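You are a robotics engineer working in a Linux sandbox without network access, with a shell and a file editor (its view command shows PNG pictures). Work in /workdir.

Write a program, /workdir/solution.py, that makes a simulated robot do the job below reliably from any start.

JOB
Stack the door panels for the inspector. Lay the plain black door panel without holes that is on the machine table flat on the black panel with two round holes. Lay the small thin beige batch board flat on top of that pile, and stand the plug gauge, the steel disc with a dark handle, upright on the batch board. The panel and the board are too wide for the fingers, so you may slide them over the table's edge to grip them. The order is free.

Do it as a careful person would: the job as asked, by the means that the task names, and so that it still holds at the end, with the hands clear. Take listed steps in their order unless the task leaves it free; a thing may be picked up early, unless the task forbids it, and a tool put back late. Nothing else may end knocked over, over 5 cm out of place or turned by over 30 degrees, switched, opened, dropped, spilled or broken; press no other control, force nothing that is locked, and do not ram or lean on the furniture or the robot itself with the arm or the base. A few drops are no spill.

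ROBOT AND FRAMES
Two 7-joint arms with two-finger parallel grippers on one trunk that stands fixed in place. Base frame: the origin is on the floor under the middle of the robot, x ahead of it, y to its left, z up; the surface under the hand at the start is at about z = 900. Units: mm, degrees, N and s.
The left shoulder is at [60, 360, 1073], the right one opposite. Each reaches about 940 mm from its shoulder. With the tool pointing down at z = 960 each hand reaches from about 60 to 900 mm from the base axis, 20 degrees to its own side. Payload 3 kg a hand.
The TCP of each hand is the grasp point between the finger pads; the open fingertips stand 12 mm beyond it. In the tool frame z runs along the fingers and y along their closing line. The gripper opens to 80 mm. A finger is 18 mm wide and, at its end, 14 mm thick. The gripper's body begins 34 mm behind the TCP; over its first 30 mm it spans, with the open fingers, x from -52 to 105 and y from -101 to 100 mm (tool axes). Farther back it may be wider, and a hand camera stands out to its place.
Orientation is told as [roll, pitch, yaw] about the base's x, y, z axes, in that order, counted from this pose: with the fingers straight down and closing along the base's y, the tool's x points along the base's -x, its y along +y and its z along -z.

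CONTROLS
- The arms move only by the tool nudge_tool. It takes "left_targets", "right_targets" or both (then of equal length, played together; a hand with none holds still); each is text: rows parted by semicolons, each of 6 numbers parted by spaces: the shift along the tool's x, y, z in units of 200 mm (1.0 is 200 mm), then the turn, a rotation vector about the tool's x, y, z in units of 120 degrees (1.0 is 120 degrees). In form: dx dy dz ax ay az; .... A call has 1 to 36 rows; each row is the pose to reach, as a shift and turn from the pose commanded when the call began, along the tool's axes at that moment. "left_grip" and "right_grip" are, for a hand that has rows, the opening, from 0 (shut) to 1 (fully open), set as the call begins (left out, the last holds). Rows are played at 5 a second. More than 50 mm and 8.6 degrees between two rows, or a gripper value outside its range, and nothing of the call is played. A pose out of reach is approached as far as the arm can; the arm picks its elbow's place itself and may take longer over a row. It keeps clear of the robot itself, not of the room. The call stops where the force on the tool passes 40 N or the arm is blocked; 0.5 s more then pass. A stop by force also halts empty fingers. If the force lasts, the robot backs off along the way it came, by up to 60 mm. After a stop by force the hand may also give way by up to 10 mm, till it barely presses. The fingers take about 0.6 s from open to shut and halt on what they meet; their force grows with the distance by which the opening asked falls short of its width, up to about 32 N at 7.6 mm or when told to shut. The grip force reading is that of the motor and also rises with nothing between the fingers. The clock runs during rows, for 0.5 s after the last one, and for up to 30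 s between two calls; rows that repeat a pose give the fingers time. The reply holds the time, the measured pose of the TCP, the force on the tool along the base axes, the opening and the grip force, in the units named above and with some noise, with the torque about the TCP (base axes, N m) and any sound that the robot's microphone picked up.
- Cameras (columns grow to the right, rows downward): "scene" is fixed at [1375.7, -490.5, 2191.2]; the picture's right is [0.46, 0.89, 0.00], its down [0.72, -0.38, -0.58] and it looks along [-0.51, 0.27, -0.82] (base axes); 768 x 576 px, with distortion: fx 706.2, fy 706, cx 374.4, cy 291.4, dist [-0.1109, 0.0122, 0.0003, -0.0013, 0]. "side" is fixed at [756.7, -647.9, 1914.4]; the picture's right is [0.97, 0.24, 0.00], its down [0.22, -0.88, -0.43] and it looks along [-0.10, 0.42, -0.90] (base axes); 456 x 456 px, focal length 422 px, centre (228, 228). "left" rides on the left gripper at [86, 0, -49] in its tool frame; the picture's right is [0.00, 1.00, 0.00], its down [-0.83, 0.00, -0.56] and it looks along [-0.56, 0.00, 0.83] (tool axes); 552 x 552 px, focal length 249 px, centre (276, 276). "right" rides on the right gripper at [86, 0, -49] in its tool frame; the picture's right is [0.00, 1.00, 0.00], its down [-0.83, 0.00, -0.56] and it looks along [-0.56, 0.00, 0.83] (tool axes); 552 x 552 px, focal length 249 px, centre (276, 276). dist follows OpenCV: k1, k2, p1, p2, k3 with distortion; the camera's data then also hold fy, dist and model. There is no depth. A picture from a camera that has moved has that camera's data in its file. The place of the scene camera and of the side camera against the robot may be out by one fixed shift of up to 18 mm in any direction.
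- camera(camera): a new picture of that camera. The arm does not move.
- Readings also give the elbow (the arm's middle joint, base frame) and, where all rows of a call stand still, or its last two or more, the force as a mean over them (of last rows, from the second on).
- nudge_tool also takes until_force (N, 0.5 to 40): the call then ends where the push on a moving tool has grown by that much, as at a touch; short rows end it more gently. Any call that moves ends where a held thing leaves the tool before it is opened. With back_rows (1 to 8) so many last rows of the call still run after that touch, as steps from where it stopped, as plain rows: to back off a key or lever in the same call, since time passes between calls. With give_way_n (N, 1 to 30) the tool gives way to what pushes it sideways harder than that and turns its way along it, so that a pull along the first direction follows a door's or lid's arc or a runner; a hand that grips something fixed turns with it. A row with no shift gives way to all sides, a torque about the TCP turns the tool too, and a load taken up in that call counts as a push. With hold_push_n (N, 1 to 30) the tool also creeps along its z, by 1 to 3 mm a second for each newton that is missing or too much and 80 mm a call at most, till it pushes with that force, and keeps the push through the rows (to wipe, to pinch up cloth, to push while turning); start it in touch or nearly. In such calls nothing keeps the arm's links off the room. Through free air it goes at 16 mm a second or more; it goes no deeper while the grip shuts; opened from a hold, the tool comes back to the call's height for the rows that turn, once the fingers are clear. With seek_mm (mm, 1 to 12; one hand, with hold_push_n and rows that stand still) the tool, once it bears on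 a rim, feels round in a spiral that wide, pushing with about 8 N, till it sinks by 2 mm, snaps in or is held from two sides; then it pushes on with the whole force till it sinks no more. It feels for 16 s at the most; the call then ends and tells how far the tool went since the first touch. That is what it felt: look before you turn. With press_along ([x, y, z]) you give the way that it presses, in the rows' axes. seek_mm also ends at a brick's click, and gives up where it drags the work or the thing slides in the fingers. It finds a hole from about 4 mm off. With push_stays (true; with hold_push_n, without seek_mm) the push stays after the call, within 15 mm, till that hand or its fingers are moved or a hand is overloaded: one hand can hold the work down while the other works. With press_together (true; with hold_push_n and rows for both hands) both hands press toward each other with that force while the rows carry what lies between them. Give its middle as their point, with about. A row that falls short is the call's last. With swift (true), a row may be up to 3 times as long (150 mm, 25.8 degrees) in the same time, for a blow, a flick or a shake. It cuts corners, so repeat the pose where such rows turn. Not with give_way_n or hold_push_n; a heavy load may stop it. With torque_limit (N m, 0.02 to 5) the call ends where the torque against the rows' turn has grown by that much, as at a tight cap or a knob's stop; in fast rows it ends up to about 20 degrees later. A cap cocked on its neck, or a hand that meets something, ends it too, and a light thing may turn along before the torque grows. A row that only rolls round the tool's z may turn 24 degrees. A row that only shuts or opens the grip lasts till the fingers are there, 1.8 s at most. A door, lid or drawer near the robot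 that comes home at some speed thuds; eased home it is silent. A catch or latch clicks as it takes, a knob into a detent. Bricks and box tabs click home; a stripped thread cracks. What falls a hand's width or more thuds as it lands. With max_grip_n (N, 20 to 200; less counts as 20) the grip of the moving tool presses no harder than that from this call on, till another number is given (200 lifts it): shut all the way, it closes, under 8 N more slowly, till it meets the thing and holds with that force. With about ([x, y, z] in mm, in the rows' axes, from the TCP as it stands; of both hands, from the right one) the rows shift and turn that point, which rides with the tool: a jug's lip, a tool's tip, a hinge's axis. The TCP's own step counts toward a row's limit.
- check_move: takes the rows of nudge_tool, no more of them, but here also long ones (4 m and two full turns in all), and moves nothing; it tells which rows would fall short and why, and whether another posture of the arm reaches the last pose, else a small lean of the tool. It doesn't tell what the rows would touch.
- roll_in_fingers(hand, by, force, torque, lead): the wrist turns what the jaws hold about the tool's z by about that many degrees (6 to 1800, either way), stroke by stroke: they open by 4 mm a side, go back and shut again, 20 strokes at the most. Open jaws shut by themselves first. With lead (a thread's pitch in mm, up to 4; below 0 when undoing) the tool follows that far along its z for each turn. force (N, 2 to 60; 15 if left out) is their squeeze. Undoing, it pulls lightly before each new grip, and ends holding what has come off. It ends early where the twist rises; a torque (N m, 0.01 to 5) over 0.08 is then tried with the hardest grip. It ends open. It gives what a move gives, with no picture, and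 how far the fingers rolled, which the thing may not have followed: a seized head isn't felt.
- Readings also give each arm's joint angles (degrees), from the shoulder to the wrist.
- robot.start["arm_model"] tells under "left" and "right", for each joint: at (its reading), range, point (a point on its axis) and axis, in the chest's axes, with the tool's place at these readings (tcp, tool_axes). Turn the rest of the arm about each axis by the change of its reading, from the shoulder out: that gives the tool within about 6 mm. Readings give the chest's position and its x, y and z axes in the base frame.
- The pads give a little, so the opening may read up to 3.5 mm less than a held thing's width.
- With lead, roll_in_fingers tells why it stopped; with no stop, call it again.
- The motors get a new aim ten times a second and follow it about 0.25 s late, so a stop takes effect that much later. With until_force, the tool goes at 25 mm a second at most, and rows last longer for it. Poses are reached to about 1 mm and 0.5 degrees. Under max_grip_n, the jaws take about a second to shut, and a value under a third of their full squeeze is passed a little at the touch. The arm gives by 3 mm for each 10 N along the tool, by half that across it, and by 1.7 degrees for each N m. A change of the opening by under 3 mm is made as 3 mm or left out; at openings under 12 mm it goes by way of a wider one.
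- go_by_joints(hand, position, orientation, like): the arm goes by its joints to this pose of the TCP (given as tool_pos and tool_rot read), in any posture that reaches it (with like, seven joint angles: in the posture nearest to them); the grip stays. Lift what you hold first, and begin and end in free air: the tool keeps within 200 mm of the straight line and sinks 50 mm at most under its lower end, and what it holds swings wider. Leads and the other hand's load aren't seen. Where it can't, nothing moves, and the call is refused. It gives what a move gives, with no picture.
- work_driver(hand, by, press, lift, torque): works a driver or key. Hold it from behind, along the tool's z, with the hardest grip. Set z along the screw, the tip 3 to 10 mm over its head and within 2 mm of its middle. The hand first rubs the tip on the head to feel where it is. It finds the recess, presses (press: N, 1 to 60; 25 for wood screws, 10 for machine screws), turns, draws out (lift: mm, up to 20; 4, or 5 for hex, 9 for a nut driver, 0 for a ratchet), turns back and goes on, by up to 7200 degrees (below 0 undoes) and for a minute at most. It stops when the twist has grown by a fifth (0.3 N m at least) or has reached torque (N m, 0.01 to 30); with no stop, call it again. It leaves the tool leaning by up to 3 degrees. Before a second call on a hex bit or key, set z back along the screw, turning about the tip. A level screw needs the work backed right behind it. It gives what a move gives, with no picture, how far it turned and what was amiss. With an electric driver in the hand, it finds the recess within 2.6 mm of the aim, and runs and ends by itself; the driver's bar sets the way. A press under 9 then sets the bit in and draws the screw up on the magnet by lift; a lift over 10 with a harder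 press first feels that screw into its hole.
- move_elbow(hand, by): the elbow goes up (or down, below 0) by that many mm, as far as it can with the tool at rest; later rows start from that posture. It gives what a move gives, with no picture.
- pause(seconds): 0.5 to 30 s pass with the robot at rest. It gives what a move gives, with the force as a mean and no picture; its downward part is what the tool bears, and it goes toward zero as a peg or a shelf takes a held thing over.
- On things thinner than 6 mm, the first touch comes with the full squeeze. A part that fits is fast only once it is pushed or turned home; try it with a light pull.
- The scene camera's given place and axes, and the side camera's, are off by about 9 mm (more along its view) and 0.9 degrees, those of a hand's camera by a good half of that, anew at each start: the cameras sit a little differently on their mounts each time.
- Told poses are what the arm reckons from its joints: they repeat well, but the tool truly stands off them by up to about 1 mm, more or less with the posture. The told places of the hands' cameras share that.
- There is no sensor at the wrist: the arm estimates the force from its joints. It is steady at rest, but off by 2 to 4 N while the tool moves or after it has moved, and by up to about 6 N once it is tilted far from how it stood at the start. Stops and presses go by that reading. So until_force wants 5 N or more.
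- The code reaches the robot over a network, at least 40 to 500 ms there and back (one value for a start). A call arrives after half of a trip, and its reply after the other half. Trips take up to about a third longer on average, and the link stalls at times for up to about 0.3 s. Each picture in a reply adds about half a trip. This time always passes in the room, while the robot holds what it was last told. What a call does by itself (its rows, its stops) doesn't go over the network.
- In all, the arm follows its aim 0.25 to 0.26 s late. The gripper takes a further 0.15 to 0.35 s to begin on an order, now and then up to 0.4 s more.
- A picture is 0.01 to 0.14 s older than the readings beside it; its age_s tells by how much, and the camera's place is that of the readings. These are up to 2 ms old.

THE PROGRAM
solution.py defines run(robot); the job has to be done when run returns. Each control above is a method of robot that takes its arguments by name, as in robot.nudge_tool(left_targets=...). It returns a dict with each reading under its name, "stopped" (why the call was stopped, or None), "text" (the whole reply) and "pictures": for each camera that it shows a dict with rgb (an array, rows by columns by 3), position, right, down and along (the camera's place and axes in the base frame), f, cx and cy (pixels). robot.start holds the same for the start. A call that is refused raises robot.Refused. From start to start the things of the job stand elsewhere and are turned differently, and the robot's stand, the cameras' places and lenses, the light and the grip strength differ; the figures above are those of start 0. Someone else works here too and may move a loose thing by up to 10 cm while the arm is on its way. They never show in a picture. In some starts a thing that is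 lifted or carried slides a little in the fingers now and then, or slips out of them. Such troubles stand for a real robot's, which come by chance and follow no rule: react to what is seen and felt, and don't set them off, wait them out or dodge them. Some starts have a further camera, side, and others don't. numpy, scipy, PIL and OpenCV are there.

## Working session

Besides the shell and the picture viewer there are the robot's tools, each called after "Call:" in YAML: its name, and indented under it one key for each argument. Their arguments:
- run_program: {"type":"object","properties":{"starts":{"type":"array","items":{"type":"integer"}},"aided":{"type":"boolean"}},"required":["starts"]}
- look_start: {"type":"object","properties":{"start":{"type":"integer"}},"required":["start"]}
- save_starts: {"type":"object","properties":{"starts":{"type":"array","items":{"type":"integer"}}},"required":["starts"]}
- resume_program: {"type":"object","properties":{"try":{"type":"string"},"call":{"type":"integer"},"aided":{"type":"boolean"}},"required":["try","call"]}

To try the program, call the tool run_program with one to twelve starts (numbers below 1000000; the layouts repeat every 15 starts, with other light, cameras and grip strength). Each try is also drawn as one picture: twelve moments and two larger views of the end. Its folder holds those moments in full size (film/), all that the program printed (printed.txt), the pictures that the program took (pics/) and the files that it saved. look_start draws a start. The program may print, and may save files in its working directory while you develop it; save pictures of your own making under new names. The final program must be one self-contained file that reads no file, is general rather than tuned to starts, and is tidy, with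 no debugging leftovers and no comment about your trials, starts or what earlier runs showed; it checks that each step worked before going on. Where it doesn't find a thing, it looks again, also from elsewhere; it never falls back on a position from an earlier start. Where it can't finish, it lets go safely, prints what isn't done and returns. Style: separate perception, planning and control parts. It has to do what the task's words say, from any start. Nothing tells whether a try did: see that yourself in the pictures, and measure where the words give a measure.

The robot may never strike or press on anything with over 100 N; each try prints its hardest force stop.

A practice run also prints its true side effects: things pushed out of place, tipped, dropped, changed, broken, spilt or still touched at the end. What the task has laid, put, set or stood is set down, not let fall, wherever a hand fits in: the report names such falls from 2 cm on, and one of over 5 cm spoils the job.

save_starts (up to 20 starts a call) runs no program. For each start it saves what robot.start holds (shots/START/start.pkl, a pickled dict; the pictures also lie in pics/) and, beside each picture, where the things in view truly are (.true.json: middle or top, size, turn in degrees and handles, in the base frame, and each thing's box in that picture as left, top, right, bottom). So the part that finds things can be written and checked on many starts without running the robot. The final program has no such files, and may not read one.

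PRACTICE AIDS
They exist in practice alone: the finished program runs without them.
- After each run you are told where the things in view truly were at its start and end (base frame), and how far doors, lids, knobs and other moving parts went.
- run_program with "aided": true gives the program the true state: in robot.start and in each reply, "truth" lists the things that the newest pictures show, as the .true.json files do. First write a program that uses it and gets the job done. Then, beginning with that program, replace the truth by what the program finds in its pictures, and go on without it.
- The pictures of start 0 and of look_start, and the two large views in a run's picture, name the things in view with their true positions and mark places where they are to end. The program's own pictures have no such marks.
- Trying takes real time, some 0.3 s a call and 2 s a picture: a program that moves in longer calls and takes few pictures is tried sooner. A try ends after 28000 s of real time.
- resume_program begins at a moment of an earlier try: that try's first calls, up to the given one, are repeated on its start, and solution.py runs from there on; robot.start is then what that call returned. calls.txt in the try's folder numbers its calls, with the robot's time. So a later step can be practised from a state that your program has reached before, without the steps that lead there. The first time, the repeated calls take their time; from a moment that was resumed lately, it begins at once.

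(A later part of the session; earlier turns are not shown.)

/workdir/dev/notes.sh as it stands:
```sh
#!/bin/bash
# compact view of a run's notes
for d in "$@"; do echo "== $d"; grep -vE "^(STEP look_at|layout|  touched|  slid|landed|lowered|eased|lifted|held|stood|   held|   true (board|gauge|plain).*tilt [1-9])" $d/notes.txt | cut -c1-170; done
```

Call:
run_program:
  starts: [13,8,6,11]
  aided: true

```text
start 13: the program ran to its end; ended at 356 s after 196 calls; force stops 0; side effects: none; picture: runs/027_start13/film.png
truly, at the start (base frame, mm): door panel middle [623.0, 341.0, 909.0], turned 129.0 degrees; bored door panel middle [647.0, -95.0, 909.0], turned 83.0 degrees; batch board middle [610.0, -415.0, 903.0], turned -125.0 degrees; plug gauge middle [905.0, -206.0, 938.0], turned 82.0 degrees; second boring head middle [644.0, 359.0, 1290.0], slid to -0.0 (shut 0.0, open 192.0); second cup bit middle [646.0, 359.0, 1102.0], turned to 0.0 degrees (shut 0.0, open 360.0); second depth wheel middle [600.0, 359.0, 1398.0], turned to 180.0 degrees (shut 0.0, open 180.0)
truly, at the end (base frame, mm): door panel middle [642.0, -94.0, 927.0], turned 83.0 degrees; bored door panel middle [647.0, -95.0, 909.0], turned 83.0 degrees; batch board middle [644.0, -91.0, 936.0], turned -107.0 degrees; plug gauge middle [644.0, -89.0, 977.0], turned 22.0 degrees
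truly, parts that move: second boring head slides from 0 (shut) to 192 (open) mm: -0 at the start, -0 to -0 on the way, -0 at the end; second cup bit turns from 0 (shut) to 360 (open) degrees: 0 at the start, 0 to 0 on the way, 0 at the end; second depth wheel turns from 0 (shut) to 180 (open) degrees: 180 at the start, 180 to 180 on the way, 180 at the end; first boring head slides from 0 (shut) to 192 (open) mm: -0 at the start, -0 to -0 on the way, -0 at the end; first cup bit turns from 0 (shut) to 360 (open) degrees: 0 at the start, 0 to 0 on the way, 0 at the end; hinge arm turns from 0 (shut) to 100 (open) degrees: -0 at the start, -0 to -0 on the way, -0 at the end; hinge arm turns from 0 (shut) to 100 (open) degrees: -0 at the start, -0 to -0 on the way, -0 at the end; hinge arm turns from 0 (shut) to 100 (open) degrees: -0 at the start, -0 to -0 on the way, -0 at the end
END calls 210 real 375 steps 14 setbacks 1 Done: the pile is stacked and the hands are clear.

start 8: the program ran to its end; ended at 572 s after 279 calls; force stops 0; side effects: none; picture: runs/027_start8/film.png
truly, at the start (base frame, mm): door panel middle [791.0, -180.0, 909.0], turned -82.0 degrees; bored door panel middle [337.0, -605.0, 909.0], turned 47.0 degrees; batch board middle [51.0, -817.0, 903.0], turned -168.0 degrees; plug gauge middle [702.0, -505.0, 938.0], turned 165.0 degrees; second cup bit middle [746.0, -238.0, 1102.0], turned to 0.0 degrees (shut 0.0, open 360.0)
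truly, at the end (base frame, mm): door panel middle [345.0, -612.0, 927.0], turned 47.0 degrees; bored door panel middle [337.0, -605.0, 909.0], turned 47.0 degrees; batch board middle [374.0, -601.0, 938.0], turned 14.0 degrees; plug gauge middle [375.0, -600.0, 979.0], turned 105.0 degrees
truly, parts that move: second cup bit turns from 0 (shut) to 360 (open) degrees: 0 at the start, 0 to 0 on the way, 0 at the end; first head switch turns from 0 (shut) to 90 (open) degrees: 90 at the start, 90 to 90 on the way, 90 at the end; motor stop button slides from 0 (shut) to 5 (open) mm: -0 at the start, -0 to -0 on the way, -0 at the end; second head switch turns from 0 (shut) to 90 (open) degrees: 90 at the start, 90 to 90 on the way, 90 at the end; drill head switch turns from 0 (shut) to 90 (open) degrees: 0 at the start, 0 to 0 on the way, 0 at the end; emergency stop button slides from 0 (shut) to 12 (open) mm: 0 at the start, 0 to 0 on the way, 0 at the end; second boring head slides from 0 (shut) to 192 (open) mm: -0 at the start, -0 to -0 on the way, -0 at the end; second depth wheel turns from 0 (shut) to 180 (open) degrees: 180 at the start, 180 to 180 on the way, 180 at the end
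END calls 296 real 594 steps 26 setbacks 4 Done: the pile is stacked and the hands are clear.

start 6: the program ran to its end; ended at 625 s after 289 calls; force stops 3, the hardest at 40 N; side effects: none; picture: runs/027_start6/film.png
truly, at the start (base frame, mm): door panel middle [536.0, 514.0, 909.0], turned -154.0 degrees; bored door panel middle [601.0, -175.0, 909.0], turned 0.0 degrees; batch board middle [471.0, -496.0, 903.0], turned 25.0 degrees; plug gauge middle [771.0, 6.0, 938.0], turned 70.0 degrees; second cup bit middle [546.0, 459.0, 1102.0], turned to 0.0 degrees (shut 0.0, open 360.0); first cup bit middle [546.0, 703.0, 1102.0], turned to 0.0 degrees (shut 0.0, open 360.0); second boring head middle [544.0, 459.0, 1290.0], slid to -0.0 (shut 0.0, open 192.0); first boring head middle [544.0, 703.0, 1290.0], slid to -0.0 (shut 0.0, open 192.0); second depth wheel middle [500.0, 459.0, 1398.0], turned to 180.0 degrees (shut 0.0, open 180.0); wood chip middle [551.0, 823.0, 902.0], turned -60.0 degrees; wood chip middle [603.0, 827.0, 902.0], turned -70.0 degrees; hinge arm middle [697.0, -679.0, 940.0], turned to -0.0 degrees (shut 0.0, open 100.0); emergency stop button middle [933.0, -370.0, 1090.0], slid to 0.0 (shut 0.0, open 12.0)
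truly, at the end (base frame, mm): door panel middle [598.0, -161.0, 927.0], turned 180.0 degrees; bored door panel middle [601.0, -175.0, 909.0], turned 0.0 degrees; batch board middle [598.0, -162.0, 936.0], turned -10.0 degrees; plug gauge middle [599.0, -161.0, 977.0], turned 90.0 degrees; first boring head middle [544.0, 703.0, 1290.0], slid to -0.0 (shut 0.0, open 192.0); first cup bit middle [546.0, 703.0, 1102.0], turned to 0.0 degrees (shut 0.0, open 360.0); second depth wheel middle [500.0, 459.0, 1398.0], turned to 180.0 degrees (shut 0.0, open 180.0); second boring head middle [544.0, 459.0, 1290.0], slid to -0.0 (shut 0.0, open 192.0); second cup bit middle [546.0, 459.0, 1102.0], turned to 0.0 degrees (shut 0.0, open 360.0)
truly, parts that move: second cup bit turns from 0 (shut) to 360 (open) degrees: 0 at the start, 0 to 0 on the way, 0 at the end; first cup bit turns from 0 (shut) to 360 (open) degrees: 0 at the start, 0 to 0 on the way, 0 at the end; second boring head slides from 0 (shut) to 192 (open) mm: -0 at the start, -0 to -0 on the way, -0 at the end; first boring head slides from 0 (shut) to 192 (open) mm: -0 at the start, -0 to -0 on the way, -0 at the end; second depth wheel turns from 0 (shut) to 180 (open) degrees: 180 at the start, 180 to 180 on the way, 180 at the end; hinge arm turns from 0 (shut) to 100 (open) degrees: -0 at the start, -0 to -0 on the way, -0 at the end; emergency stop button slides from 0 (shut) to 12 (open) mm: 0 at the start, 0 to 0 on the way, 0 at the end; hinge arm turns from 0 (shut) to 100 (open) degrees: -0 at the start, -0 to -0 on the way, -0 at the end
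END calls 309 real 619 steps 20 setbacks 1 Done: the pile is stacked and the hands are clear.

start 11: the program ran to its end; ended at 659 s after 342 calls; force stops 0; side effects: none; picture: runs/027_start11/film.png
truly, at the start (base frame, mm): door panel middle [560.0, 481.0, 909.0], turned -98.0 degrees; bored door panel middle [645.0, -176.0, 909.0], turned 101.0 degrees; batch board middle [538.0, -471.0, 903.0], turned 23.0 degrees; plug gauge middle [642.0, 191.0, 938.0], turned -99.0 degrees; second cup bit middle [496.0, 409.0, 1102.0], turned to 0.0 degrees (shut 0.0, open 360.0); second boring head middle [494.0, 409.0, 1290.0], slid to -0.0 (shut 0.0, open 192.0); bore button middle [904.0, -5.0, 1085.0], slid to -0.0 (shut 0.0, open 5.0); motor start button middle [904.0, -80.0, 1085.0], slid to -0.0 (shut 0.0, open 5.0); motor stop button middle [904.0, -150.0, 1085.0], slid to -0.0 (shut 0.0, open 5.0)
truly, at the end (base frame, mm): door panel middle [642.0, -177.0, 927.0], turned -79.0 degrees; bored door panel middle [645.0, -175.0, 909.0], turned 102.0 degrees; batch board middle [643.0, -180.0, 936.0], turned 100.0 degrees; plug gauge middle [642.0, -180.0, 977.0], turned 161.0 degrees; first boring head middle [494.0, 653.0, 1290.0], slid to -0.0 (shut 0.0, open 192.0); first cup bit middle [496.0, 653.0, 1102.0], turned to 0.0 degrees (shut 0.0, open 360.0); second boring head middle [494.0, 409.0, 1290.0], slid to -0.0 (shut 0.0, open 192.0); second cup bit middle [496.0, 409.0, 1102.0], turned to 0.0 degrees (shut 0.0, open 360.0); wood chip middle [501.0, 773.0, 902.0], turned -60.0 degrees
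truly, parts that move: second cup bit turns from 0 (shut) to 360 (open) degrees: 0 at the start, 0 to 0 on the way, 0 at the end; second boring head slides from 0 (shut) to 192 (open) mm: -0 at the start, -0 to -0 on the way, -0 at the end; bore button slides from 0 (shut) to 5 (open) mm: -0 at the start, -0 to -0 on the way, -0 at the end; motor start button slides from 0 (shut) to 5 (open) mm: -0 at the start, -0 to -0 on the way, -0 at the end; motor stop button slides from 0 (shut) to 5 (open) mm: -0 at the start, -0 to -0 on the way, -0 at the end; first boring head slides from 0 (shut) to 192 (open) mm: -0 at the start, -0 to -0 on the way, -0 at the end; first cup bit turns from 0 (shut) to 360 (open) degrees: 0 at the start, 0 to 0 on the way, 0 at the end; hinge arm turns from 0 (shut) to 100 (open) degrees: -0 at the start, -0 to -0 on the way, -0 at the end
END calls 367 real 651 steps 26 setbacks 3 Done: the pile is stacked and the hands are clear.
```

```bash
cd /workdir && dev/notes.sh runs/027_start13 runs/027_start8
```

```text
== runs/027_start13
   machine [500. 400.   0.] 2688 None
   [0] see RL: bored* [648, -95, 909, 83] err 1,-0,0 -0.0 | plain* [623, 342, 909, 129] err 0,1,0 -0.2 | board* [611, -413, 903, 54] err 1,2,0 -0.5 | gauge+ [906, -204, 9
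STEP prepare  0.0
strength [15.1, 15.5]
STEP look_for ('gauge',) 50.7
   [27] see R: gauge* [906, -207, 938, 0] err 1,-1,0 0.0
STEP fetch ('plain',) 65.1
  stroke left pinches 7 steps; goal [544.  294.7 104.8] cl 30 from thing [-50.  88.  19.]
STEP look_for ('plain',) 114.4
   [54] see L: plain* [547, 298, 909, 105] err 1,-0,0 -0.3
STEP fetch ('plain',) 117.0
  transfer right {'roll': -90, 'tilt': 50} 27 31 0.0
   [85] see R: held plain [673.0, -97.0, 1079.0] tilt 58
STEP look_for ('plain',) 193.9
   [101] see R: plain* [643, -94, 927, 83] err 1,0,0 -0.2
STEP fetch ('board',) 199.3
   [104] MOVED board [610.0, -415.0, 903.0] -> [665.0, -419.0, 903.0] -125.0 -125.0 0
   [108] see R: board* [666, -420, 903, 54] err 1,-1,0 -0.8
Setback: the batch board is not where it was taken to be.
STEP fetch ('board',) 211.3
  stroke right presses 8 steps; goal [ 521.6 -419.8   29.9] cl 41 from thing [-0.  0. 15.]
STEP look_for ('board',) 238.3
   [126] see R: board* [530, -418, 904, 34] err 2,-1,1 0.2
STEP fetch ('board',) 244.1
  transfer right {'roll': 90, 'tilt': 50} 24 33 4.4
   [146] see R: held board [646.0, -80.0, 1037.0] tilt 50
STEP look_for ('board',) 297.9
   [159] see R: board* [645, -92, 937, 72] err 1,-1,1 -0.7
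STEP fetch ('gauge',) 302.6
  transfer right {'pitch': 70, 'roll': 0, 'short': 0.0, 'below_top': 22.0} 39 32 0.0
   [173] see R: held gauge [645.0, -91.0, 1012.0] tilt 0
STEP look_for ('gauge',) 336.8
   [184] see R: gauge* [646, -89, 978, -60] err 2,-0,1 0.0
STEP retire  340.8
Done: the pile is stacked and the hands are clear.
== runs/027_start8
   machine [ 654. -124.  -45.] 1347 None
   [0] see RL: bored+ [330, -595, 909, 47] err -7,10,0 -0.2 | plain+ [780, -173, 909, 99] err -11,7,0 1.1 | board+ [45, -808, 903, 12] err -6,9,0 -0.3 | gauge* [694, -495
STEP prepare  0.0
   [12] see : gauge* [696, -494, 938, 0] err -6,11,0 0.0 !
strength [23.3, 24.3]
STEP look_for ('bored',) 48.6
   [23] see R: bored* [334, -601, 909, 47] err -3,4,0 0.2 | gauge* [700, -499, 938, 0] err -2,6,0 0.0 !
STEP look_for ('plain',) 57.7
   [30] see R: plain* [791, -178, 909, 99] err 0,2,0 0.7
STEP look_for ('board',) 70.2
   [49] see R: board* [53, -818, 903, 12] err 2,-1,0 -0.5
STEP fetch ('plain',) 108.5
  stroke left pinches 8 steps; goal [ 726.7 -114.1   60. ] cl 41 from thing [155.  35.  19.]
STEP look_for ('plain',) 164.4
   [81] see L: plain* [753, -112, 909, 67] err 6,7,0 0.3 !
STEP fetch ('plain',) 171.5
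Setback: the plain panel is not where it was taken to be.
STEP fetch ('plain',) 180.9
  stroke left leans 7 steps; goal [ 608.2 -237.1   45. ] cl 24 from thing [-20.  45.  32.]
STEP look_for ('plain',) 209.4
   [104] see L: plain+ [369, -610, 927, 48] err -242,-375,18 -18.2
STEP look_for ('plain',) 223.8
STEP look_for ('plain',) 252.7
   [123] see R: plain+ [369, -606, 927, 48] err -242,-371,18 -18.1
STEP look_for ('plain',) 264.6
STEP square ('plain',) 272.1
  stroke right leans 2 steps; goal [ 337.3 -604.6   46.8] cl 45 from thing [50.  5. 30.]
Setback: the fingers find nothing to press on.
   [143] see : plain+ [361, -610, 927, 48] err -250,-375,18 -17.9
STEP look_for ('plain',) 302.9
   [147] see R: plain+ [611, -234, 909, 66] err 0,1,0 0.1
STEP look_for ('plain',) 308.8
   [152] see R: plain* [611, -234, 909, 66] err 0,1,0 0.2
STEP fetch ('plain',) 319.8
  transfer right {'roll': 90, 'tilt': 50} 26 29 0.0
   [175] see R: held plain [316.0, -584.0, 1055.0] tilt 50
STEP look_for ('plain',) 396.8
   [190] see R: plain* [346, -612, 927, -133] err 1,-0,0 -0.4
STEP fetch ('board',) 402.1
   [193] MOVED board [51.0, -817.0, 903.0] -> [48.0, -890.0, 903.0] -168.0 -164.0 0
   [197] see R: board+ [46, -876, 903, 15] err -2,14,0 -0.8
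Setback: the batch board is not where it was taken to be.
STEP look_for ('board',) 417.6
   [205] see R: board* [50, -890, 903, 16] err 2,0,0 -0.1
STEP fetch ('board',) 430.1
  stroke right presses 7 steps; goal [ -16.  -823.7  -15. ] cl 45 from thing [15. -0. 15.]
STEP look_for ('board',) 457.3
   [220] see R: board* [-16, -823, 903, -15] err 1,0,0 0.0
STEP fetch ('board',) 459.5
  transfer right {'roll': 90, 'tilt': 50} 40 38 0.0
   [240] stopped in row 5 (right hand): the held thing left the tool; the commanded pose is now the measured one
Setback: the held thing has slipped out of the fingers.
   [243] see : board+ [376, -601, 939, 14] err 2,-0,1 0.1
STEP look_for ('board',) 509.7
   [248] see R: board* [376, -601, 939, 14] err 2,0,1 -0.4
STEP fetch ('gauge',) 515.3
  transfer right {'pitch': 90, 'roll': 0, 'short': 0.0, 'below_top': 22.0} 48 41 0.0
   [264] see R: held gauge [376.0, -600.0, 1015.0] tilt 0
STEP look_for ('gauge',) 557.5
   [273] see R: gauge* [376, -599, 980, -60] err 1,1,2 0.0
STEP retire  561.0
Done: the pile is stacked and the hands are clear.
```

```bash
cd /workdir && dev/notes.sh runs/027_start6 runs/027_start11
```

```text
== runs/027_start6
   machine [400. 450.   0.] 3614 None
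   [0] see RL: bored* [605, -175, 909, 0] err 4,-0,0 -0.1 | plain* [540, 517, 909, 26] err 4,3,0 -0.1 | board* [474, -500, 903, 26] err 3,-4,0 0.7 | gauge+ [776, 7, 938, 
STEP prepare  0.0
strength [16.9, 17.0]
STEP look_for ('gauge',) 49.7
   [28] see L: gauge* [770, 6, 938, 0] err -1,0,0 0.0
STEP fetch ('plain',) 73.0
  stroke left pinches 16 steps; goal [444.2 202.3 105. ] cl 26 from thing [-155.   -0.   19.]
   [38] stopped in row 3 (left hand): force at 40 N 
   [42] stopped in row 5 (left hand): force at 40 N 
   [44] stopped in row 10 (left hand): the held thing left the tool; the commanded pose is now the measured one
STEP look_for ('plain',) 119.0
   [54] see L: plain* [501, 420, 909, 51] err 0,-1,0 0.1
STEP fetch ('plain',) 126.5
  stroke left pinches 11 steps; goal [444.7 240.5 105. ] cl 39 from thing [-155.   -0.   19.]
STEP look_for ('plain',) 167.4
   [80] see L: plain* [452, 246, 909, 98] err -1,2,0 -0.6
STEP fetch ('plain',) 176.3
  transfer right {'roll': -90, 'tilt': 50} 6 40 0.0
Setback: the right arm has not come into the planned posture.
STEP fetch ('plain',) 210.0
  stroke left leans 5 steps; goal [435.2 201.1 119.9] cl 46 from thing [ 20. -45.  32.]
STEP look_for ('plain',) 259.3
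   [121] see L: plain* [436, 202, 908, 98] err -2,1,-1 0.4
STEP fetch ('plain',) 262.7
  stroke right pinches 5 steps; goal [434.8 202.4 119.9] cl 27 from thing [-155.  -35.   19.]
   [143] stopped in row 6 (right hand): force at 40 N 
STEP look_for ('plain',) 318.0
   [154] see R: plain* [437, 209, 908, 117] err -2,3,-1 0.4
STEP fetch ('plain',) 325.8
  transfer right {'roll': -90, 'tilt': 50} 17 41 0.0
   [173] see R: held plain [599.0, -202.0, 1078.0] tilt 52
STEP look_for ('plain',) 397.7
   [188] see R: plain* [598, -162, 927, 0] err 0,-1,0 -0.1
STEP fetch ('board',) 404.5
  stroke right presses 9 steps; goal [ 426.4 -675.1   14.9] cl 42 from thing [ 0.  0. 15.]
STEP look_for ('board',) 436.5
   [204] see R: board* [429, -674, 904, 15] err 2,1,1 0.2
STEP fetch ('board',) 439.4
  transfer right {'roll': 90, 'tilt': 50} 37 26 4.4
   [226] see R: held board [613.0, -165.0, 1035.0] tilt 50
STEP look_for ('board',) 515.7
   [241] see R: board* [598, -160, 937, -10] err 0,2,1 0.1
STEP fetch ('gauge',) 521.0
  transfer left {'pitch': 70, 'roll': 0, 'short': 0.0, 'below_top': 22.0} 47 49 0.0
   [268] see L: held gauge [600.0, -160.0, 1013.0] tilt 0
STEP look_for ('gauge',) 587.2
   [280] see L: gauge* [598, -160, 978, -40] err -1,1,1 0.0
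STEP retire  598.8
Done: the pile is stacked and the hands are clear.
== runs/027_start11
   machine [350. 400.   0.] 3754 None
   [0] see RL: bored* [636, -178, 909, 101] err -9,-2,0 0.4 ! | plain+ [550, 484, 909, 82] err -10,3,0 -0.4 | board* [528, -474, 903, 23] err -10,-3,0 0.2 ! | gauge* [632
STEP prepare  0.0
   [15] see : bored* [635, -179, 909, 101] err -10,-3,0 0.4 ! | board* [528, -474, 903, 23] err -10,-3,0 0.1 ! | gauge* [632, 192, 938, 0] err -10,1,0 0.0 !
strength [21.2, 23.3]
STEP look_for ('plain',) 51.6
   [25] see L: plain* [559, 481, 909, 81] err -1,0,0 -0.7 | board* [532, -474, 903, 23] err -6,-3,0 -0.2 !
STEP fetch ('plain',) 56.9
   [35] see L: board* [533, -475, 903, 23] err -5,-4,0 -0.1 !
  stroke left leans 8 steps; goal [392.2 211.5 104.8] cl 29 from thing [-184.  125.   34.]
STEP look_for ('plain',) 93.9
   [45] see L: plain* [470, 326, 909, 82] err -2,-2,0 -0.5 | board* [534, -476, 903, 23] err -4,-5,0 -0.1 !
STEP fetch ('plain',) 96.4
Setback: the right arm has not come into the planned posture.
   [58] see : board* [533, -476, 903, 23] err -5,-5,0 -0.0 !
STEP fetch ('plain',) 129.8
  stroke right pinches 9 steps; goal [383.5 146.8 119.9] cl 21 from thing [-155.   35.   19.]
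STEP look_for ('plain',) 166.1
   [78] see R: plain* [386, 150, 909, 120] err -1,0,0 -0.3
STEP fetch ('plain',) 168.8
  transfer left {'roll': 90, 'tilt': 50} 33 39 0.0
   [105] see L: held plain [674.0, -174.0, 1058.0] tilt 50
STEP look_for ('plain',) 252.4
   [121] see L: plain* [629, -184, 927, 101] err -0,-2,0 0.2
STEP square ('plain',) 261.4
  stroke right leans 1 steps; goal [ 643.6 -178.2 -258.8] cl 38 from thing [46.  9. 36.]
STEP look_for ('plain',) 306.3
   [148] see R: plain* [643, -185, 927, 96] err -1,-0,-0 -0.1
STEP square ('plain',) 312.9
  stroke right pinches 2 steps; goal [ 643.8 -177.6 -258.7] cl 46 from thing [100. -87.  19.]
STEP look_for ('plain',) 337.0
   [169] see R: plain* [641, -178, 927, 101] err -1,-1,-0 -0.4
STEP fetch ('board',) 342.0
   [173] MOVED board [538.0, -471.0, 903.0] -> [464.0, -414.0, 903.0] 23.0 19.0 0
   [177] see R: board+ [478, -416, 903, 20] err 14,-2,0 0.7
Setback: the batch board is not where it was taken to be.
STEP look_for ('board',) 361.3
   [184] see R: board* [464, -416, 903, 19] err -0,-2,0 0.2
STEP fetch ('board',) 368.8
  stroke right presses 14 steps; goal [ 377.  -685.7   15. ] cl 24 from thing [-15. -20.  15.]
STEP look_for ('board',) 401.5
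   [204] see R: board* [377, -684, 903, 15] err -0,1,0 -0.0
STEP fetch ('board',) 406.6
  transfer right {'roll': 90, 'tilt': 50} 40 44 0.0
   [224] stopped in row 7 (right hand): the held thing left the tool; the commanded pose is now the measured one
Setback: the held thing has slipped out of the fingers.
   [227] see : board+ [456, -586, 903, 14] err 0,-1,0 0.0
STEP look_for ('board',) 448.8
   [235] see R: board* [455, -584, 903, 14] err -1,1,0 0.1
STEP fetch ('board',) 457.8
  stroke right presses 7 steps; goal [ 377.3 -719.2   15. ] cl 43 from thing [ 0.  0. 15.]
STEP look_for ('board',) 485.3
   [251] see R: board* [378, -719, 903, 15] err -0,1,0 -0.0
STEP fetch ('board',) 488.9
  transfer right {'roll': 90, 'tilt': 50} 38 44 0.0
   [264] see R: held board [639.0, -164.0, 1034.0] tilt 50
STEP look_for ('board',) 538.6
   [277] see R: board* [642, -181, 937, 100] err -1,-1,1 0.4
STEP fetch ('gauge',) 542.0
  transfer left {'pitch': 70, 'roll': 0, 'short': 0.0, 'below_top': 22.0} 40 48 0.0
   [310] see L: held gauge [643.0, -180.0, 1013.0] tilt 0
STEP look_for ('gauge',) 608.0
   [326] see L: gauge* [640, -181, 978, 0] err -2,-1,1 0.0
STEP retire  620.8
Done: the pile is stacked and the hands are clear.
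```

```bash
cd /workdir && cat parts/40_views.py parts/42_shapes.py parts/44_search.py
```

```text
# ======================================================================================
# Perception: pictures
# ======================================================================================

DIRECTIONS = 12             # edges are sorted into this many directions
COLOURS = ("dark", "black", "warm", "not warm", "beige")
COARSE = 4                  # what hides the table is worked out for every fourth pixel


def mount_frame(error):
    """The small shift (mm) and turn (degrees) by which a camera sits off its told pose."""
    return frame(error[:3], Rotation.from_rotvec(error[3:], degrees=True).as_matrix())


def edge_masks(tones, valid):
    """For each direction, the pixels on an edge that runs about that way."""
    slopes = np.stack([cv2.Sobel(tones, cv2.CV_32F, *order, scale=1e4 / 8) for order in ((1, 0), (0, 1))])
    strongest = (slopes ** 2).sum(0).argmax(-1)
    across, down = np.take_along_axis(slopes, strongest[None, ..., None], -1)[..., 0]
    faint = max(120.0, 1.5 * float(np.median(np.hypot(across, down)[valid])))
    edges = (cv2.Canny(across.astype(np.int16), down.astype(np.int16), faint, 2 * faint, L2gradient=True) > 0) & valid
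    directions = np.degrees(np.arctan2(-across[edges], down[edges]))
    masks = np.zeros((DIRECTIONS, *edges.shape), bool)
    masks[:, edges] = np.abs(wrap(directions - np.arange(DIRECTIONS)[:, None] * 180 / DIRECTIONS, 180)) < 19
    return list(masks)


def colour_masks(rgb, tones):
    """The pixels of each of the COLOURS, with the camera's colour cast taken out."""
    brightness, warmth = rgb.mean(-1), tones[..., 0] - tones[..., 2]
    warmth -= np.percentile(warmth[::COARSE, ::COARSE], 30)
    warm = warmth > 0.17
    return [(brightness < 170) & ~warm, (brightness < 110) & ~warm, warm, ~warm, (brightness > 90) & warm]


class View:
    """One picture, freed of its distortion, with its edges and colours."""

    def __init__(self, camera, picture, error):
        """error is what is known of how the camera sits off its told pose."""
        self.camera, self.error, self.focus = camera, error, picture["f"]
        axes = np.column_stack([picture[axis] for axis in ("right", "down", "along")])
        self.told_pose = frame(picture["position"], Rotation.from_matrix(axes).as_matrix())
        self.rgb, self.valid, self.centre = self._straightened(picture)
        self.size = self.valid.shape[::-1]
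        tones = np.log(cv2.GaussianBlur(self.rgb.astype(np.float32), (0, 0), 0.7) + 20)
        self.lightness = tones.mean(-1)
        # for each direction of edges and each colour: how far each pixel is from the nearest such pixel
        self.gaps = np.array([np.minimum(cv2.distanceTransform(np.uint8(~mask), cv2.DIST_L2, 5), 1000)
                              for mask in edge_masks(tones, self.valid) + colour_masks(self.rgb, tones)])

    @staticmethod
    def _straightened(picture):
        """The picture as a pinhole camera would take it, which of its pixels are real, and its centre."""
        rgb, border = np.asarray(picture["rgb"], np.uint8), 32 if "dist" in picture else 2
        f, cx, cy = picture["f"], picture["cx"] - 0.5, picture["cy"] - 0.5
        lens = np.array([[f, 0, cx], [0, picture.get("fy", f), cy], [0, 0, 1]])
        pinhole = np.array([[f, 0, cx + border], [0, f, cy + border], [0, 0, 1]])
        maps = cv2.initUndistortRectifyMap(lens, np.array(picture.get("dist", [0] * 5), float), None, pinhole,
                                           [side + 2 * border for side in rgb.shape[1::-1]], cv2.CV_32FC1)
        real = cv2.remap(np.ones(rgb.shape[:2], np.uint8), *maps, cv2.INTER_NEAREST)
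        return (cv2.remap(rgb, *maps, cv2.INTER_LINEAR, borderMode=cv2.BORDER_REPLICATE),
                cv2.erode(real, np.ones((5, 5)), borderValue=0) > 0, pinhole[:2, 2])

    @property
    def pose(self):
        return self.told_pose @ mount_frame(self.error)

    def pixels(self, x, y):
        """Rows and columns for picture coordinates (in focal lengths), kept within the picture."""
        return tuple(np.clip(value * self.focus + np.float32(centre + 0.5), 0, side - 1).astype(np.int32)
                     for value, centre, side in zip((y, x), self.centre[::-1], self.valid.shape))

    @cached_property
    def _rays(self):
        columns, rows = np.meshgrid(*(np.arange(COARSE / 2, side + COARSE / 2, COARSE) for side in self.size))
        return np.float32(np.stack([columns - self.centre[0], rows - self.centre[1], np.full(rows.shape, self.focus)],
                                   axis=-1) / self.focus)

    def box_depths(self, blocks):
        """A coarse picture of how far ahead of the camera the nearest of these boxes is."""
        depths = np.full(self._rays.shape[:2], np.inf, np.float32)
        for block in blocks:
            camera = np.float32(inverse(block.pose) @ self.pose)
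            with np.errstate(divide="ignore", invalid="ignore"):
                slowness = 1 / np.einsum("ij,rcj->irc", camera[:3, :3], self._rays)
                middles = -camera[:3, 3, None, None] * slowness
                halves = np.abs(np.float32(block.size)[:, None, None] / 2 * slowness)
                enters, leaves = (middles - halves).max(0), (middles + halves).min(0)
            depths = np.where((0 < enters) & (enters < leaves), np.minimum(depths, enters), depths)
        return depths

    def ball_depths(self, balls):
        """The same for balls."""
        depths, directions = np.full(self._rays.shape[:2], np.inf, np.float32), np.float32(unit(self._rays))
        for middle, radius in zip(np.float32(apply(inverse(self.pose), balls[:, :3])), balls[:, 3]):
            if middle @ middle > radius ** 2:
                hit = directions @ middle > math.sqrt(middle @ middle - radius ** 2)
                depths[hit] = np.minimum(depths[hit], middle[2] - radius / 2)
        return depths
# ======================================================================================
# Perception: what the machine and the things look like
# ======================================================================================

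@dataclass(frozen=True)
class Shape:
    """The edges and the spots of colour by which something is known, in its own frame."""
    edges: np.ndarray
    spots: dict                 # colour: points; the first colour is that of its middle, too
    lever: float                # how far its edges are from the axis about which it may be turned
    period: float               # it looks the same after a turn of so many degrees
    stride: float               # mm between the places that a search tries first
    clearness: float            # the share of its edges that a picture usually shows
    lighter: np.ndarray = None  # points that are lighter than the spots of its first colour

    @property
    def body(self):
        """The first colour and its spots."""
        return next(iter(self.spots.items()))


def edge_rows(points, pieces, face, other_face, weight, offset=0.0):
    """Samples of edges as rows of 14 numbers.

    The point, the piece of edge that it stands for, the normals of the two faces that meet there (it
    shows if one of them does), its weight, and how far aside it is seen (on something round).
    """
    rows = np.zeros((len(points), 14), np.float32)
    for columns, values in zip(np.split(rows, (3, 6, 9, 12, 13), axis=1),
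                               (points, pieces, face, other_face, weight, offset)):
        columns[:] = values
    return rows


def line_edge(start, end, spacing, face, other_face, weight=1.0, offset=0.0):
    way = np.subtract(end, start)
    count = max(1, round(np.linalg.norm(way) / spacing))
    points = start + (np.arange(count)[:, None] + 0.5) / count * way
    return edge_rows(points, way / count, face, other_face, weight, offset)


def rim_edges(corners, spacing, face=None, weight=1.0):
    """A level outline; it shows with that face, or where the wall on its right-hand side does."""
    ends = np.roll(corners, -1, 0)
    return np.concatenate([line_edge(start, end, spacing, wall, wall if face is None else face, weight)
                           for start, end, wall in zip(corners, ends, unit(np.cross(ends - corners, UP)))])


def box_edges(x, y, z, spacing):
    """The top and the foot of a box that spans these ranges."""
    top = Block.spanning(np.eye(4), x, y, z).outline()
    return np.concatenate([rim_edges(top, spacing, UP), rim_edges(top - (z[1] - z[0]) * UP, spacing)])


def ring_edges(middle, radius, count, face=None, weight=1.0):
    outward = turn_about(UP, np.arange(count) * 360 / count)[:, :, 0]
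    return edge_rows(middle + radius * outward, np.cross(UP, outward) * 2 * math.pi * radius / count,
                     outward, outward if face is None else face, weight)


def post_edges(foot, height, radius, spacing):
    """The two sides of an upright cylinder."""
    return np.concatenate([line_edge(foot, foot + height * UP, spacing, AHEAD, -AHEAD, offset=side * radius)
                           for side in (-1, 1)])


def spot_grid(xs, ys, zs):
    return np.array(list(itertools.product(xs, ys, zs)), np.float32)


def panel_shape(bored):
    x, y, z = ((-side / 2, side / 2) for side in PANEL_SIZE)
    field = Block.spanning(np.eye(4), (-132, 132), (-65, 65), z).outline()
    edges = [box_edges(x, y, z, 20), rim_edges(field[::-1], 22, weight=0.6)]
    spots = {"dark": spot_grid((-165, -80, 0, 80, 165), (-80, 0, 80), z[1:])}
    if not bored:
        return Shape(np.concatenate(edges), spots | {"not warm": spot_grid((-121, 121), (-90, 90), z[1:])},
                     180, 180, 20, 0.9)
    holes = spot_grid((-121.5, 121.5), (-90,), z[1:])
    return Shape(np.concatenate(edges + [ring_edges(hole, 17.5, 8, UP) for hole in holes]),
                 spots | {"warm": holes}, 180, 360, 20, 0.9)


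def board_shape():
    top = Block(np.eye(4), BOARD_SIZE).outline()
    return Shape(rim_edges(top, 10, UP), {"beige": spot_grid((-60, 0, 60), (-20, 0, 20), top[:1, 2])}, 70, 180, 10, 0.9)


def gauge_shape():
    foot = -GAUGE_SIZE[2] / 2 * UP
    disc = foot + 12.5 * UP
    edges = [post_edges(foot + 20 * UP, 55, 10.5, 6), ring_edges(-foot, 10, 14, UP), ring_edges(disc, 17.5, 20, UP),
             ring_edges(disc, 7.5, 8), ring_edges(foot, 17.5, 14, weight=0.5)]
    return Shape(np.concatenate(edges), {"black": spot_grid((0,), (0,), (-5, 10, 25))}, 0, 0, 6, 0.8,
                 lighter=ring_edges(disc, 14, 8)[:, :3])


def machine_shape():
    edges = [line_edge((0, -1500, 0), (0, 638, 0), 40, UP, -AHEAD),
             box_edges((347, 373), (-113, 240), (0, 16), 25),                   # the fence
             box_edges((277, 537), (-1270, -1092), (0, 24), 40),                # the hinge tray
             box_edges((564, 602), (-879, -359), (134, 332), 40)]               # the control box
    edges += [line_edge((x, y, 134), (x, y, 332), 30, np.sign(x - 583) * AHEAD, np.sign(y + 619) * LEFT)
              for x in (564, 602) for y in (-879, -359)]
    for head in np.array([(145, 0, 236), (145, 244, 236)]):
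        edges += [post_edges(head, 64, 42, 20), ring_edges(head, 42, 14), post_edges(head + 150 * UP, 90, 23, 30)]
    return Shape(np.concatenate(edges), {}, 700, 360, 25, 0.7)


SHAPES = {"machine": machine_shape(), "bored": panel_shape(True), "plain": panel_shape(False),
          "board": board_shape(), "gauge": gauge_shape()}
LYING_GAUGE = replace(SHAPES["gauge"], lever=40, period=360, stride=8)
# ======================================================================================
# Perception: finding a shape in one picture
# ======================================================================================

NEIGHBOURS = np.array(list(itertools.product((-1, 0, 1), repeat=3)), float)
CHANCE = 0.5                # a place whose quality is under this speaks against the thing


@dataclass(frozen=True)
class Sighting:
    """Where one picture shows a thing."""
    camera: str
    error: np.ndarray           # of the camera's mount, as it was taken to be
    distance: float
    place: np.ndarray
    covariance: np.ndarray
    sensitivity: np.ndarray     # how the place changes with the error of the camera's mount
    extent: float               # how many pixels of its edges ought to show
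    share: float                # how much of the whole thing that is
    quality: float              # about 1 if they do show and its colours are right

    @property
    def evidence(self):
        return self.extent * (self.quality - CHANCE)

    @property
    def is_good(self):
        return self.quality > 0.72 and self.extent > 40 and self.share > 0.1

    @property
    def is_whole(self):
        """Whether it is enough to know the thing by."""
        return self.is_good and self.share > 0.55


class Matcher:
    """Rates places (x, y and yaw) of a shape by how well they fit one picture."""

    BLUR = 1.5                  # pixels by which an edge may be off at the best

    def __init__(self, view, shape, rest, depths):
        """rest is the shape's height and tilt, as a pose; depths tell what hides it."""
        self.view, self.shape, self.rest, self.depths = view, shape, rest, depths
        self.camera = view.pose

    def _poses(self, places, mount=np.eye(4)):
        """The shape's poses in the camera's frame."""
        return np.float32(inverse(self.camera @ mount) @ place_frames(places) @ self.rest)

    @staticmethod
    def _turned(poses, vectors):
        return (poses[:, :3, :3].reshape(-1, 3) @ vectors.T).reshape(len(poses), 3, -1).swapaxes(0, 1)

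    def _project(self, poses, points):
        """Picture coordinates (in focal lengths) and depths of points, for each pose."""
        x, y, z = self._turned(poses, points) + poses[:, :3, 3].T[..., None]
        z = np.maximum(z, 1)
        return x / z, y / z, z

    def _edges(self, poses, edges):
        """Picture coordinates, depths and pieces (in pixels) of edge samples, and whether they face the camera."""
        points, pieces, face, other_face, _, offsets = np.split(edges, (3, 6, 9, 12, 13), axis=1)
        x, y, z = self._project(poses, points)
        along = self._turned(poses, pieces)
        across, down = (along[0] - x * along[2]) / z, (along[1] - y * along[2]) / z
        if offsets.any():
            # the plane through the eye and a cylinder's axis has the normal (down, -across, slant)
            slant = y * across - x * down
            aside = offsets.T * np.sqrt(across ** 2 + down ** 2 + slant ** 2) / (across ** 2 + down ** 2 + 1e-12) / z
            x, y = x + aside * down, y - aside * across
        eyes = -np.einsum("kij,ki->kj", poses[:, :3, :3], poses[:, :3, 3])
        facing = (eyes @ face.T > dot(face, points)) | (eyes @ other_face.T > dot(other_face, points))
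        return x, y, z, across * self.view.focus, down * self.view.focus, facing

    def _look_up(self, layers, x, y, z, tolerance):
        """Whether the picture can show these points, and how near they come to what is wanted there."""
        view = self.view
        row, column = view.pixels(x, y)
        shown = view.valid[row, column] & (z > 30) & (z < self.depths[row // COARSE, column // COARSE])
        slack = np.maximum(tolerance * view.focus / z, self.BLUR)
        return shown, np.exp(-0.5 * (view.gaps[layers, row, column] / slack) ** 2)

    def _colour(self, poses, colour, points, tolerance):
        return self._look_up(DIRECTIONS + COLOURS.index(colour), *self._project(poses, points), tolerance)

    def _match(self, poses, tolerance, every=1):
        """For each pose: the edge samples' weights, which of them are shown and matched, and the quality."""
        edges = self.shape.edges[::every]
        x, y, z, across, down, facing = self._edges(poses, edges)
        layers = np.rint(np.arctan2(down, across) * (DIRECTIONS / math.pi)).astype(np.int32) % DIRECTIONS
        shown, matches = self._look_up(layers, x, y, z, tolerance)
        lengths = np.minimum(np.hypot(across, down), np.linalg.norm(edges[:, 3:6], axis=1))
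        weights = lengths * (every * edges[:, 12]) * facing
        quality = dot(weights * shown, matches) / (dot(weights, shown) + 1e-6) / self.shape.clearness
        for colour, points in self.shape.spots.items():
            in_sight, right = self._colour(poses, colour, points, tolerance)
            quality -= 1.5 * dot(in_sight, 1 - right) / (in_sight.sum(1) + 0.5)
        if self.shape.lighter is not None:
            light, dark = (self.view.lightness[self.view.pixels(*self._project(poses, points)[:2])].mean(1)
                           for points in (self.shape.lighter, self.shape.body[1]))
            steepness = unit(poses[:, :3, 3]) @ -self.camera[2, :3]      # seen from low down, steel mirrors the room
            quality -= np.clip(1.5 * (0.25 - light + dark), 0, 0.5) * np.clip((steepness - 0.4) / 0.3, 0, 1)
        return weights, shown, matches, quality

    def evidence(self, places, tolerance, every=1):
        rated = (self._match(self._poses(part), tolerance, every)
                 for part in np.array_split(places, len(places) // 500 + 1))
        return np.concatenate([dot(weights, shown) * (quality - CHANCE) for weights, shown, _, quality in rated])

    def steps(self, step):
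        """A step in x, y and yaw that moves the shape's edges by about so many mm."""
        return np.array([step, step, math.degrees(step / self.shape.lever) if self.shape.lever else 0.0])

    def _climb(self, places, step, finest=0.5, cost=lambda places: 0.0):
        """The best place near these, which lie about a step apart."""
        while True:
            best = places[np.argsort(cost(places) - self.evidence(places, 0.6 * step))[:10]]
            if step <= finest:
                return best[0]
            step /= 2
            places = np.unique(np.round((best[:, None] + NEIGHBOURS * self.steps(step)).reshape(-1, 3), 3), axis=0)

    def near(self, place, reach):
        """The sighting of the shape within about so many mm of a place."""
        count = min(5, math.ceil(reach / 5))
        offsets = np.array(list(itertools.product(range(-count, count + 1), repeat=3))) * self.steps(reach / count)
        weights, shown, _, _ = self._match(self._poses(place[None]), reach)

        def cost(places):
            away = (places - place) / np.maximum(self.steps(reach), 1e-6)
            return 0.04 * (dot(weights, shown) + 30) * dot(away, away)

        return self.sighting(self._climb(np.unique(place + offsets, axis=0), reach / count, cost=cost))

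    def likely_places(self, middles):
        """The best few places of the shape with its middle at one of these points, a stride apart."""
        stride, (colour, spots) = self.shape.stride, self.shape.body
        places = np.column_stack([middles[:, :2], np.zeros(len(middles))])
        shown, right = self._colour(self._poses(places), colour, spots.mean(0)[None], 0.6 * stride)
        yaws = np.arange(0, self.shape.period, self.steps(stride)[2]) if self.shape.lever else np.zeros(1)
        places = (places[(shown & (right > 0.4))[:, 0], None] + yaws[:, None] * UP).reshape(-1, 3)
        if not len(places):
            return []
        peaks = distinct(places, self.evidence(places, 0.6 * stride, every=2), self.steps(2.5 * stride), 12)
        return [self._climb(peak + NEIGHBOURS * self.steps(stride / 2), stride / 2, finest=1.5) for peak in peaks]

    def sighting(self, place):
        poses = self._poses(place[None])
        (weights,), (shown,), (matches,), (quality,) = self._match(poses, 0.0)
        x, y, z, across, down, _ = self._edges(poses, self.shape.edges)
        moved_x, moved_y = self._edges(np.concatenate(
            [self._poses(place + 0.1 * np.eye(3)),
             *(self._poses(place[None], mount_frame(error)) for error in 0.1 * np.eye(6))]), self.shape.edges)[:2]
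        slopes = ((moved_x - x) * down - (moved_y - y) * across) * self.view.focus / 0.1 / (np.hypot(across, down) + 1e-6)
        information = (slopes * (weights * shown * (matches > 0.5)) / 30) @ np.float64(slopes.T)
        covariance = np.linalg.inv(information[:3, :3] + np.eye(3) / 100 ** 2)
        extent = dot(weights, shown)
        colours_shown = all(self._colour(poses, *spots, 0.0)[0].any() for spots in self.shape.spots.items())
        return Sighting(self.view.camera, self.view.error, np.linalg.norm(poses[0, :3, 3]), place, covariance,
                        covariance @ information[:3, 3:], extent, colours_shown * extent / (weights.sum() + 1e-6), quality)


def distinct(places, scores, apart, most):
    """The best places that differ from each other by more than so much."""
    places, chosen = places[np.argsort(-scores)[:4000]], []
    while len(places) and len(chosen) < most:
        chosen.append(places[0])
        places = places[(np.abs(places - places[0]) > apart).any(1)]
    return chosen
```

```bash
cd /workdir && cat dev/rshow.py dev/replay.py dev/data.py dev/par.sh
```

```text
"""rshow.py start,call[,cam...] : overlay after replaying up to that call"""
from replay import *
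from show import overlay
from overlay import sheet
import contextlib,io
ims=[]
for a in sys.argv[1:]:
    s,call,*cams=a.split(','); r=s if '/' in s else [r for r in RUNS if number(r)==int(s)][0]
    with contextlib.redirect_stdout(io.StringIO()): S,pics,hid=replay(r,int(call))
    ims+=overlay(S,pics,hid,cams or list(pics),'%d/%s'%(number(r),call))
sheet(ims,3 if max(i.shape[1] for i in ims)<600 else 2,'/workdir/out/sheet.png')
"""Replays recorded runs through Sight and compares with the truth."""
from calib import *
import os
V=int(os.environ.get('V',0)); sol.DEBUG=int(os.environ.get('D',0))
def true_pose(t): return T.block(t).pose
def errs(S,true,M):
    L=S.layout; out={}
    for n,t in true.items():
        b=getattr(L,n)
        if b is None: continue
        d=M[:3,:3].T@(b.middle-np.array(t['centre'])); y=0 if n=='gauge' else wrap(b.yaw-t['yaw'],180)
        out[n]=(d,y)
    return out
def held_blocks(read,S):
    out=[]
    for h in HANDS:
        if read[h+'_width']<40 and S.held:
            n=S.held; tool=rawpose(read,h)
            out.append(Block.spanning(tool,*{'plain':((-185,185),(-25,25),(-38,196)),'board':((-50,50),(-8,8),(-16,133)),'gauge':((-30,30),(-22,22),(-30,62))}[n]))
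    return out
def replay(r,until=1e9,verbose=V):
    s=number(r); S=Sight(); M=T.layout(s).machine; stats=[]; times=[]; begins=0; E=list(events(r))
    for i,e in enumerate(E):
        if e[0]=='expect':
            S.expect(e[1],e[2]); continue
        _,call,pics,read,true=e
        if holding(read) and not S.held: continue
        blocks,balls=hiders(s,read); hid=(blocks+held_blocks(read,S),balls); before={n:(S.belief.parts[n][0],S.is_sure(n)) for n in S.rests if n!="machine"}
        t0=time.time(); S.study(pics,*hid); times.append(time.time()-t0)
        er=errs(S,true,M); txt=[]
        for n,(d,y) in er.items():
            sure=S.is_sure(n); moved=n in before and before[n][1] and before[n][0]!=S.belief.parts[n][0]
            if sure: stats.append((n,np.hypot(*d[:2]),abs(y),abs(d[2])))
            bad=sure and (np.hypot(*d[:2])>6 or abs(y)>2 or abs(d[2])>3) or np.hypot(*d[:2])>45
            if verbose or bad or moved: txt.append('%s%s%s %.0f,%.0f,%.0f %.1fd'%(n[:3],'*' if sure else '','(MOVED)' if moved else '',*d,y))
        cam=[c for c in pics if c in HANDS]
        if len(cam)==1:
            p=pics[cam[0]]
            for n,t in true.items():
                d=np.array(t['centre'])-p['position']
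                if n!=S.held and 150<np.linalg.norm(d)<480 and unit(d)@p['along']>.9 and not S.is_sure(n): txt.append('%s UNSURE'%n)
        if txt: print(s,'call',call,cam,'%.1fs'%times[-1],' | '.join(txt),flush=True)
        if call>=until: return S,pics,hid
    dm=M[:3,:3].T@(S.layout.machine[:3,3]-M[:3,3])
    print(s,'SUM glances %d time %.0f max %.0f machine %.0f,%.0f %.1fd'%(len(times),sum(times),max(times),dm[0],dm[1],S.layout.inward-heading_of(M[:3,0])),' '.join('%s %.1f/%.1f'%(n[:3],np.median([x[1] for x in stats if x[0]==n] or [-1]),max([x[1] for x in stats if x[0]==n] or [-1])) for n in SIZES),flush=True)
if __name__=='__main__':
    for a in sys.argv[1:]: replay([r for r in RUNS if number(r)==int(a)][0])
"""Recorded runs as sequences of glances and expectations (development only)."""
import sys,pickle,glob,os,re; sys.path.insert(0,'/workdir/dev')
import numpy as np, cv2, truth as T, sol
from sol import *
NAMES={v:k for k,v in T.NAMES.items()}
SIZES={'plain':PANEL_SIZE,'bored':PANEL_SIZE,'board':BOARD_SIZE,'gauge':GAUGE_SIZE}
def number(run): return int(re.search(r'start(\d+)',run).group(1))
def events(run,pixels=True):
    """yields ('glance',call,pictures,readings,truth) and ('expect',name,pose)"""
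    log=pickle.load(open(run+'/log.pkl','rb')); n=-1; pics={}; true={}; read={}; M=T.layout(number(run)).machine
    files=[f for f in sorted(glob.glob(run+'/pics/[0-9]*.png')) if not os.path.basename(f).startswith('000')]
    for name,args,rep in log+[('end',None,None)]:
        if pics and (name!='camera' or first==0 or args['camera'] in pics): yield 'glance',first,pics,dict(read),dict(true); pics={}
        if name=='expect': yield 'expect',args,rep; continue
        n+=1
        if rep is None: continue
        read.update(rep)
        for t in rep.get('truth',[]):
            if t['name'] in NAMES and apply(inverse(M),t['centre'])[1]<650: true[NAMES[t['name']]]=t
        for c,p in rep['pictures'].items():
            if not pics: first=n
            p=dict(p); p['file']=f'{run}/pics/000_{c}.png' if n==0 else files.pop(0); assert p['file'].endswith(c+'.png')
            if pixels: p['rgb']=cv2.imread(p['file'])[...,::-1].copy()
            pics[c]=p
def glances(run,pixels=True): return [e for e in events(run,pixels) if e[0]=='glance']
RUNS=sorted(glob.glob('/workdir/runs/02[245]_start*'),key=number)
#!/bin/bash
# par.sh script args... : runs the script on two halves of the args
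export OMP_NUM_THREADS=1 OPENBLAS_NUM_THREADS=1; cd /workdir/dev; s=$1; shift; a=(); b=(); i=0
for x in "$@"; do if (( i++ % 2 )); then b+=($x); else a+=($x); fi; done
python3 $s "${a[@]}" > /tmp/a.txt 2>&1 & python3 $s "${b[@]}" > /tmp/b.txt 2>&1; wait; cat /tmp/a.txt /tmp/b.txt | sort -s -n -k1,1
```

```bash
cd /workdir/dev && export OMP_NUM_THREADS=1 OPENBLAS_NUM_THREADS=1 && time python3 rshow.py /workdir/runs/027_start8,100 2>&1 | tail -3; grep -n "" ../runs/027_start8/notes.txt | sed -n 12,34p | cut -c1-200
```

```text
12:STEP fetch ('plain',) 108.5
13:  stroke left pinches 8 steps; goal [ 726.7 -114.1   60. ] cl 41 from thing [155.  35.  19.]
14:  slid 0.6 [-0.5  0.7 -0.7] 52.0 [-1.6, -1.0, 0.2]
15:STEP look_for ('plain',) 164.4
16:   [81] see L: plain* [753, -112, 909, 67] err 6,7,0 0.3 !
17:STEP fetch ('plain',) 171.5
18:Setback: the plain panel is not where it was taken to be.
19:STEP fetch ('plain',) 180.9
20:  stroke left leans 7 steps; goal [ 608.2 -237.1   45. ] cl 24 from thing [-20.  45.  32.]
21:  slid -0.3 [2.4 0.6 5.8] 79.8 [-2.3, 0.1, 10.6]
22:STEP look_for ('plain',) 209.4
23:   [104] see L: plain+ [369, -610, 927, 48] err -242,-375,18 -18.2
24:STEP look_for ('plain',) 223.8
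25:STEP look_for ('plain',) 252.7
26:   [123] see R: plain+ [369, -606, 927, 48] err -242,-371,18 -18.1
27:STEP look_for ('plain',) 264.6
28:STEP square ('plain',) 272.1
29:  stroke right leans 2 steps; goal [ 337.3 -604.6   46.8] cl 45 from thing [50.  5. 30.]
30:Setback: the fingers find nothing to press on.
31:   [143] see : plain+ [361, -610, 927, 48] err -250,-375,18 -17.9
32:STEP look_for ('plain',) 302.9
33:   [147] see R: plain+ [611, -234, 909, 66] err 0,1,0 0.1
34:STEP look_for ('plain',) 308.8
real	0m23.398s
user	0m22.808s
sys	0m0.429s
```

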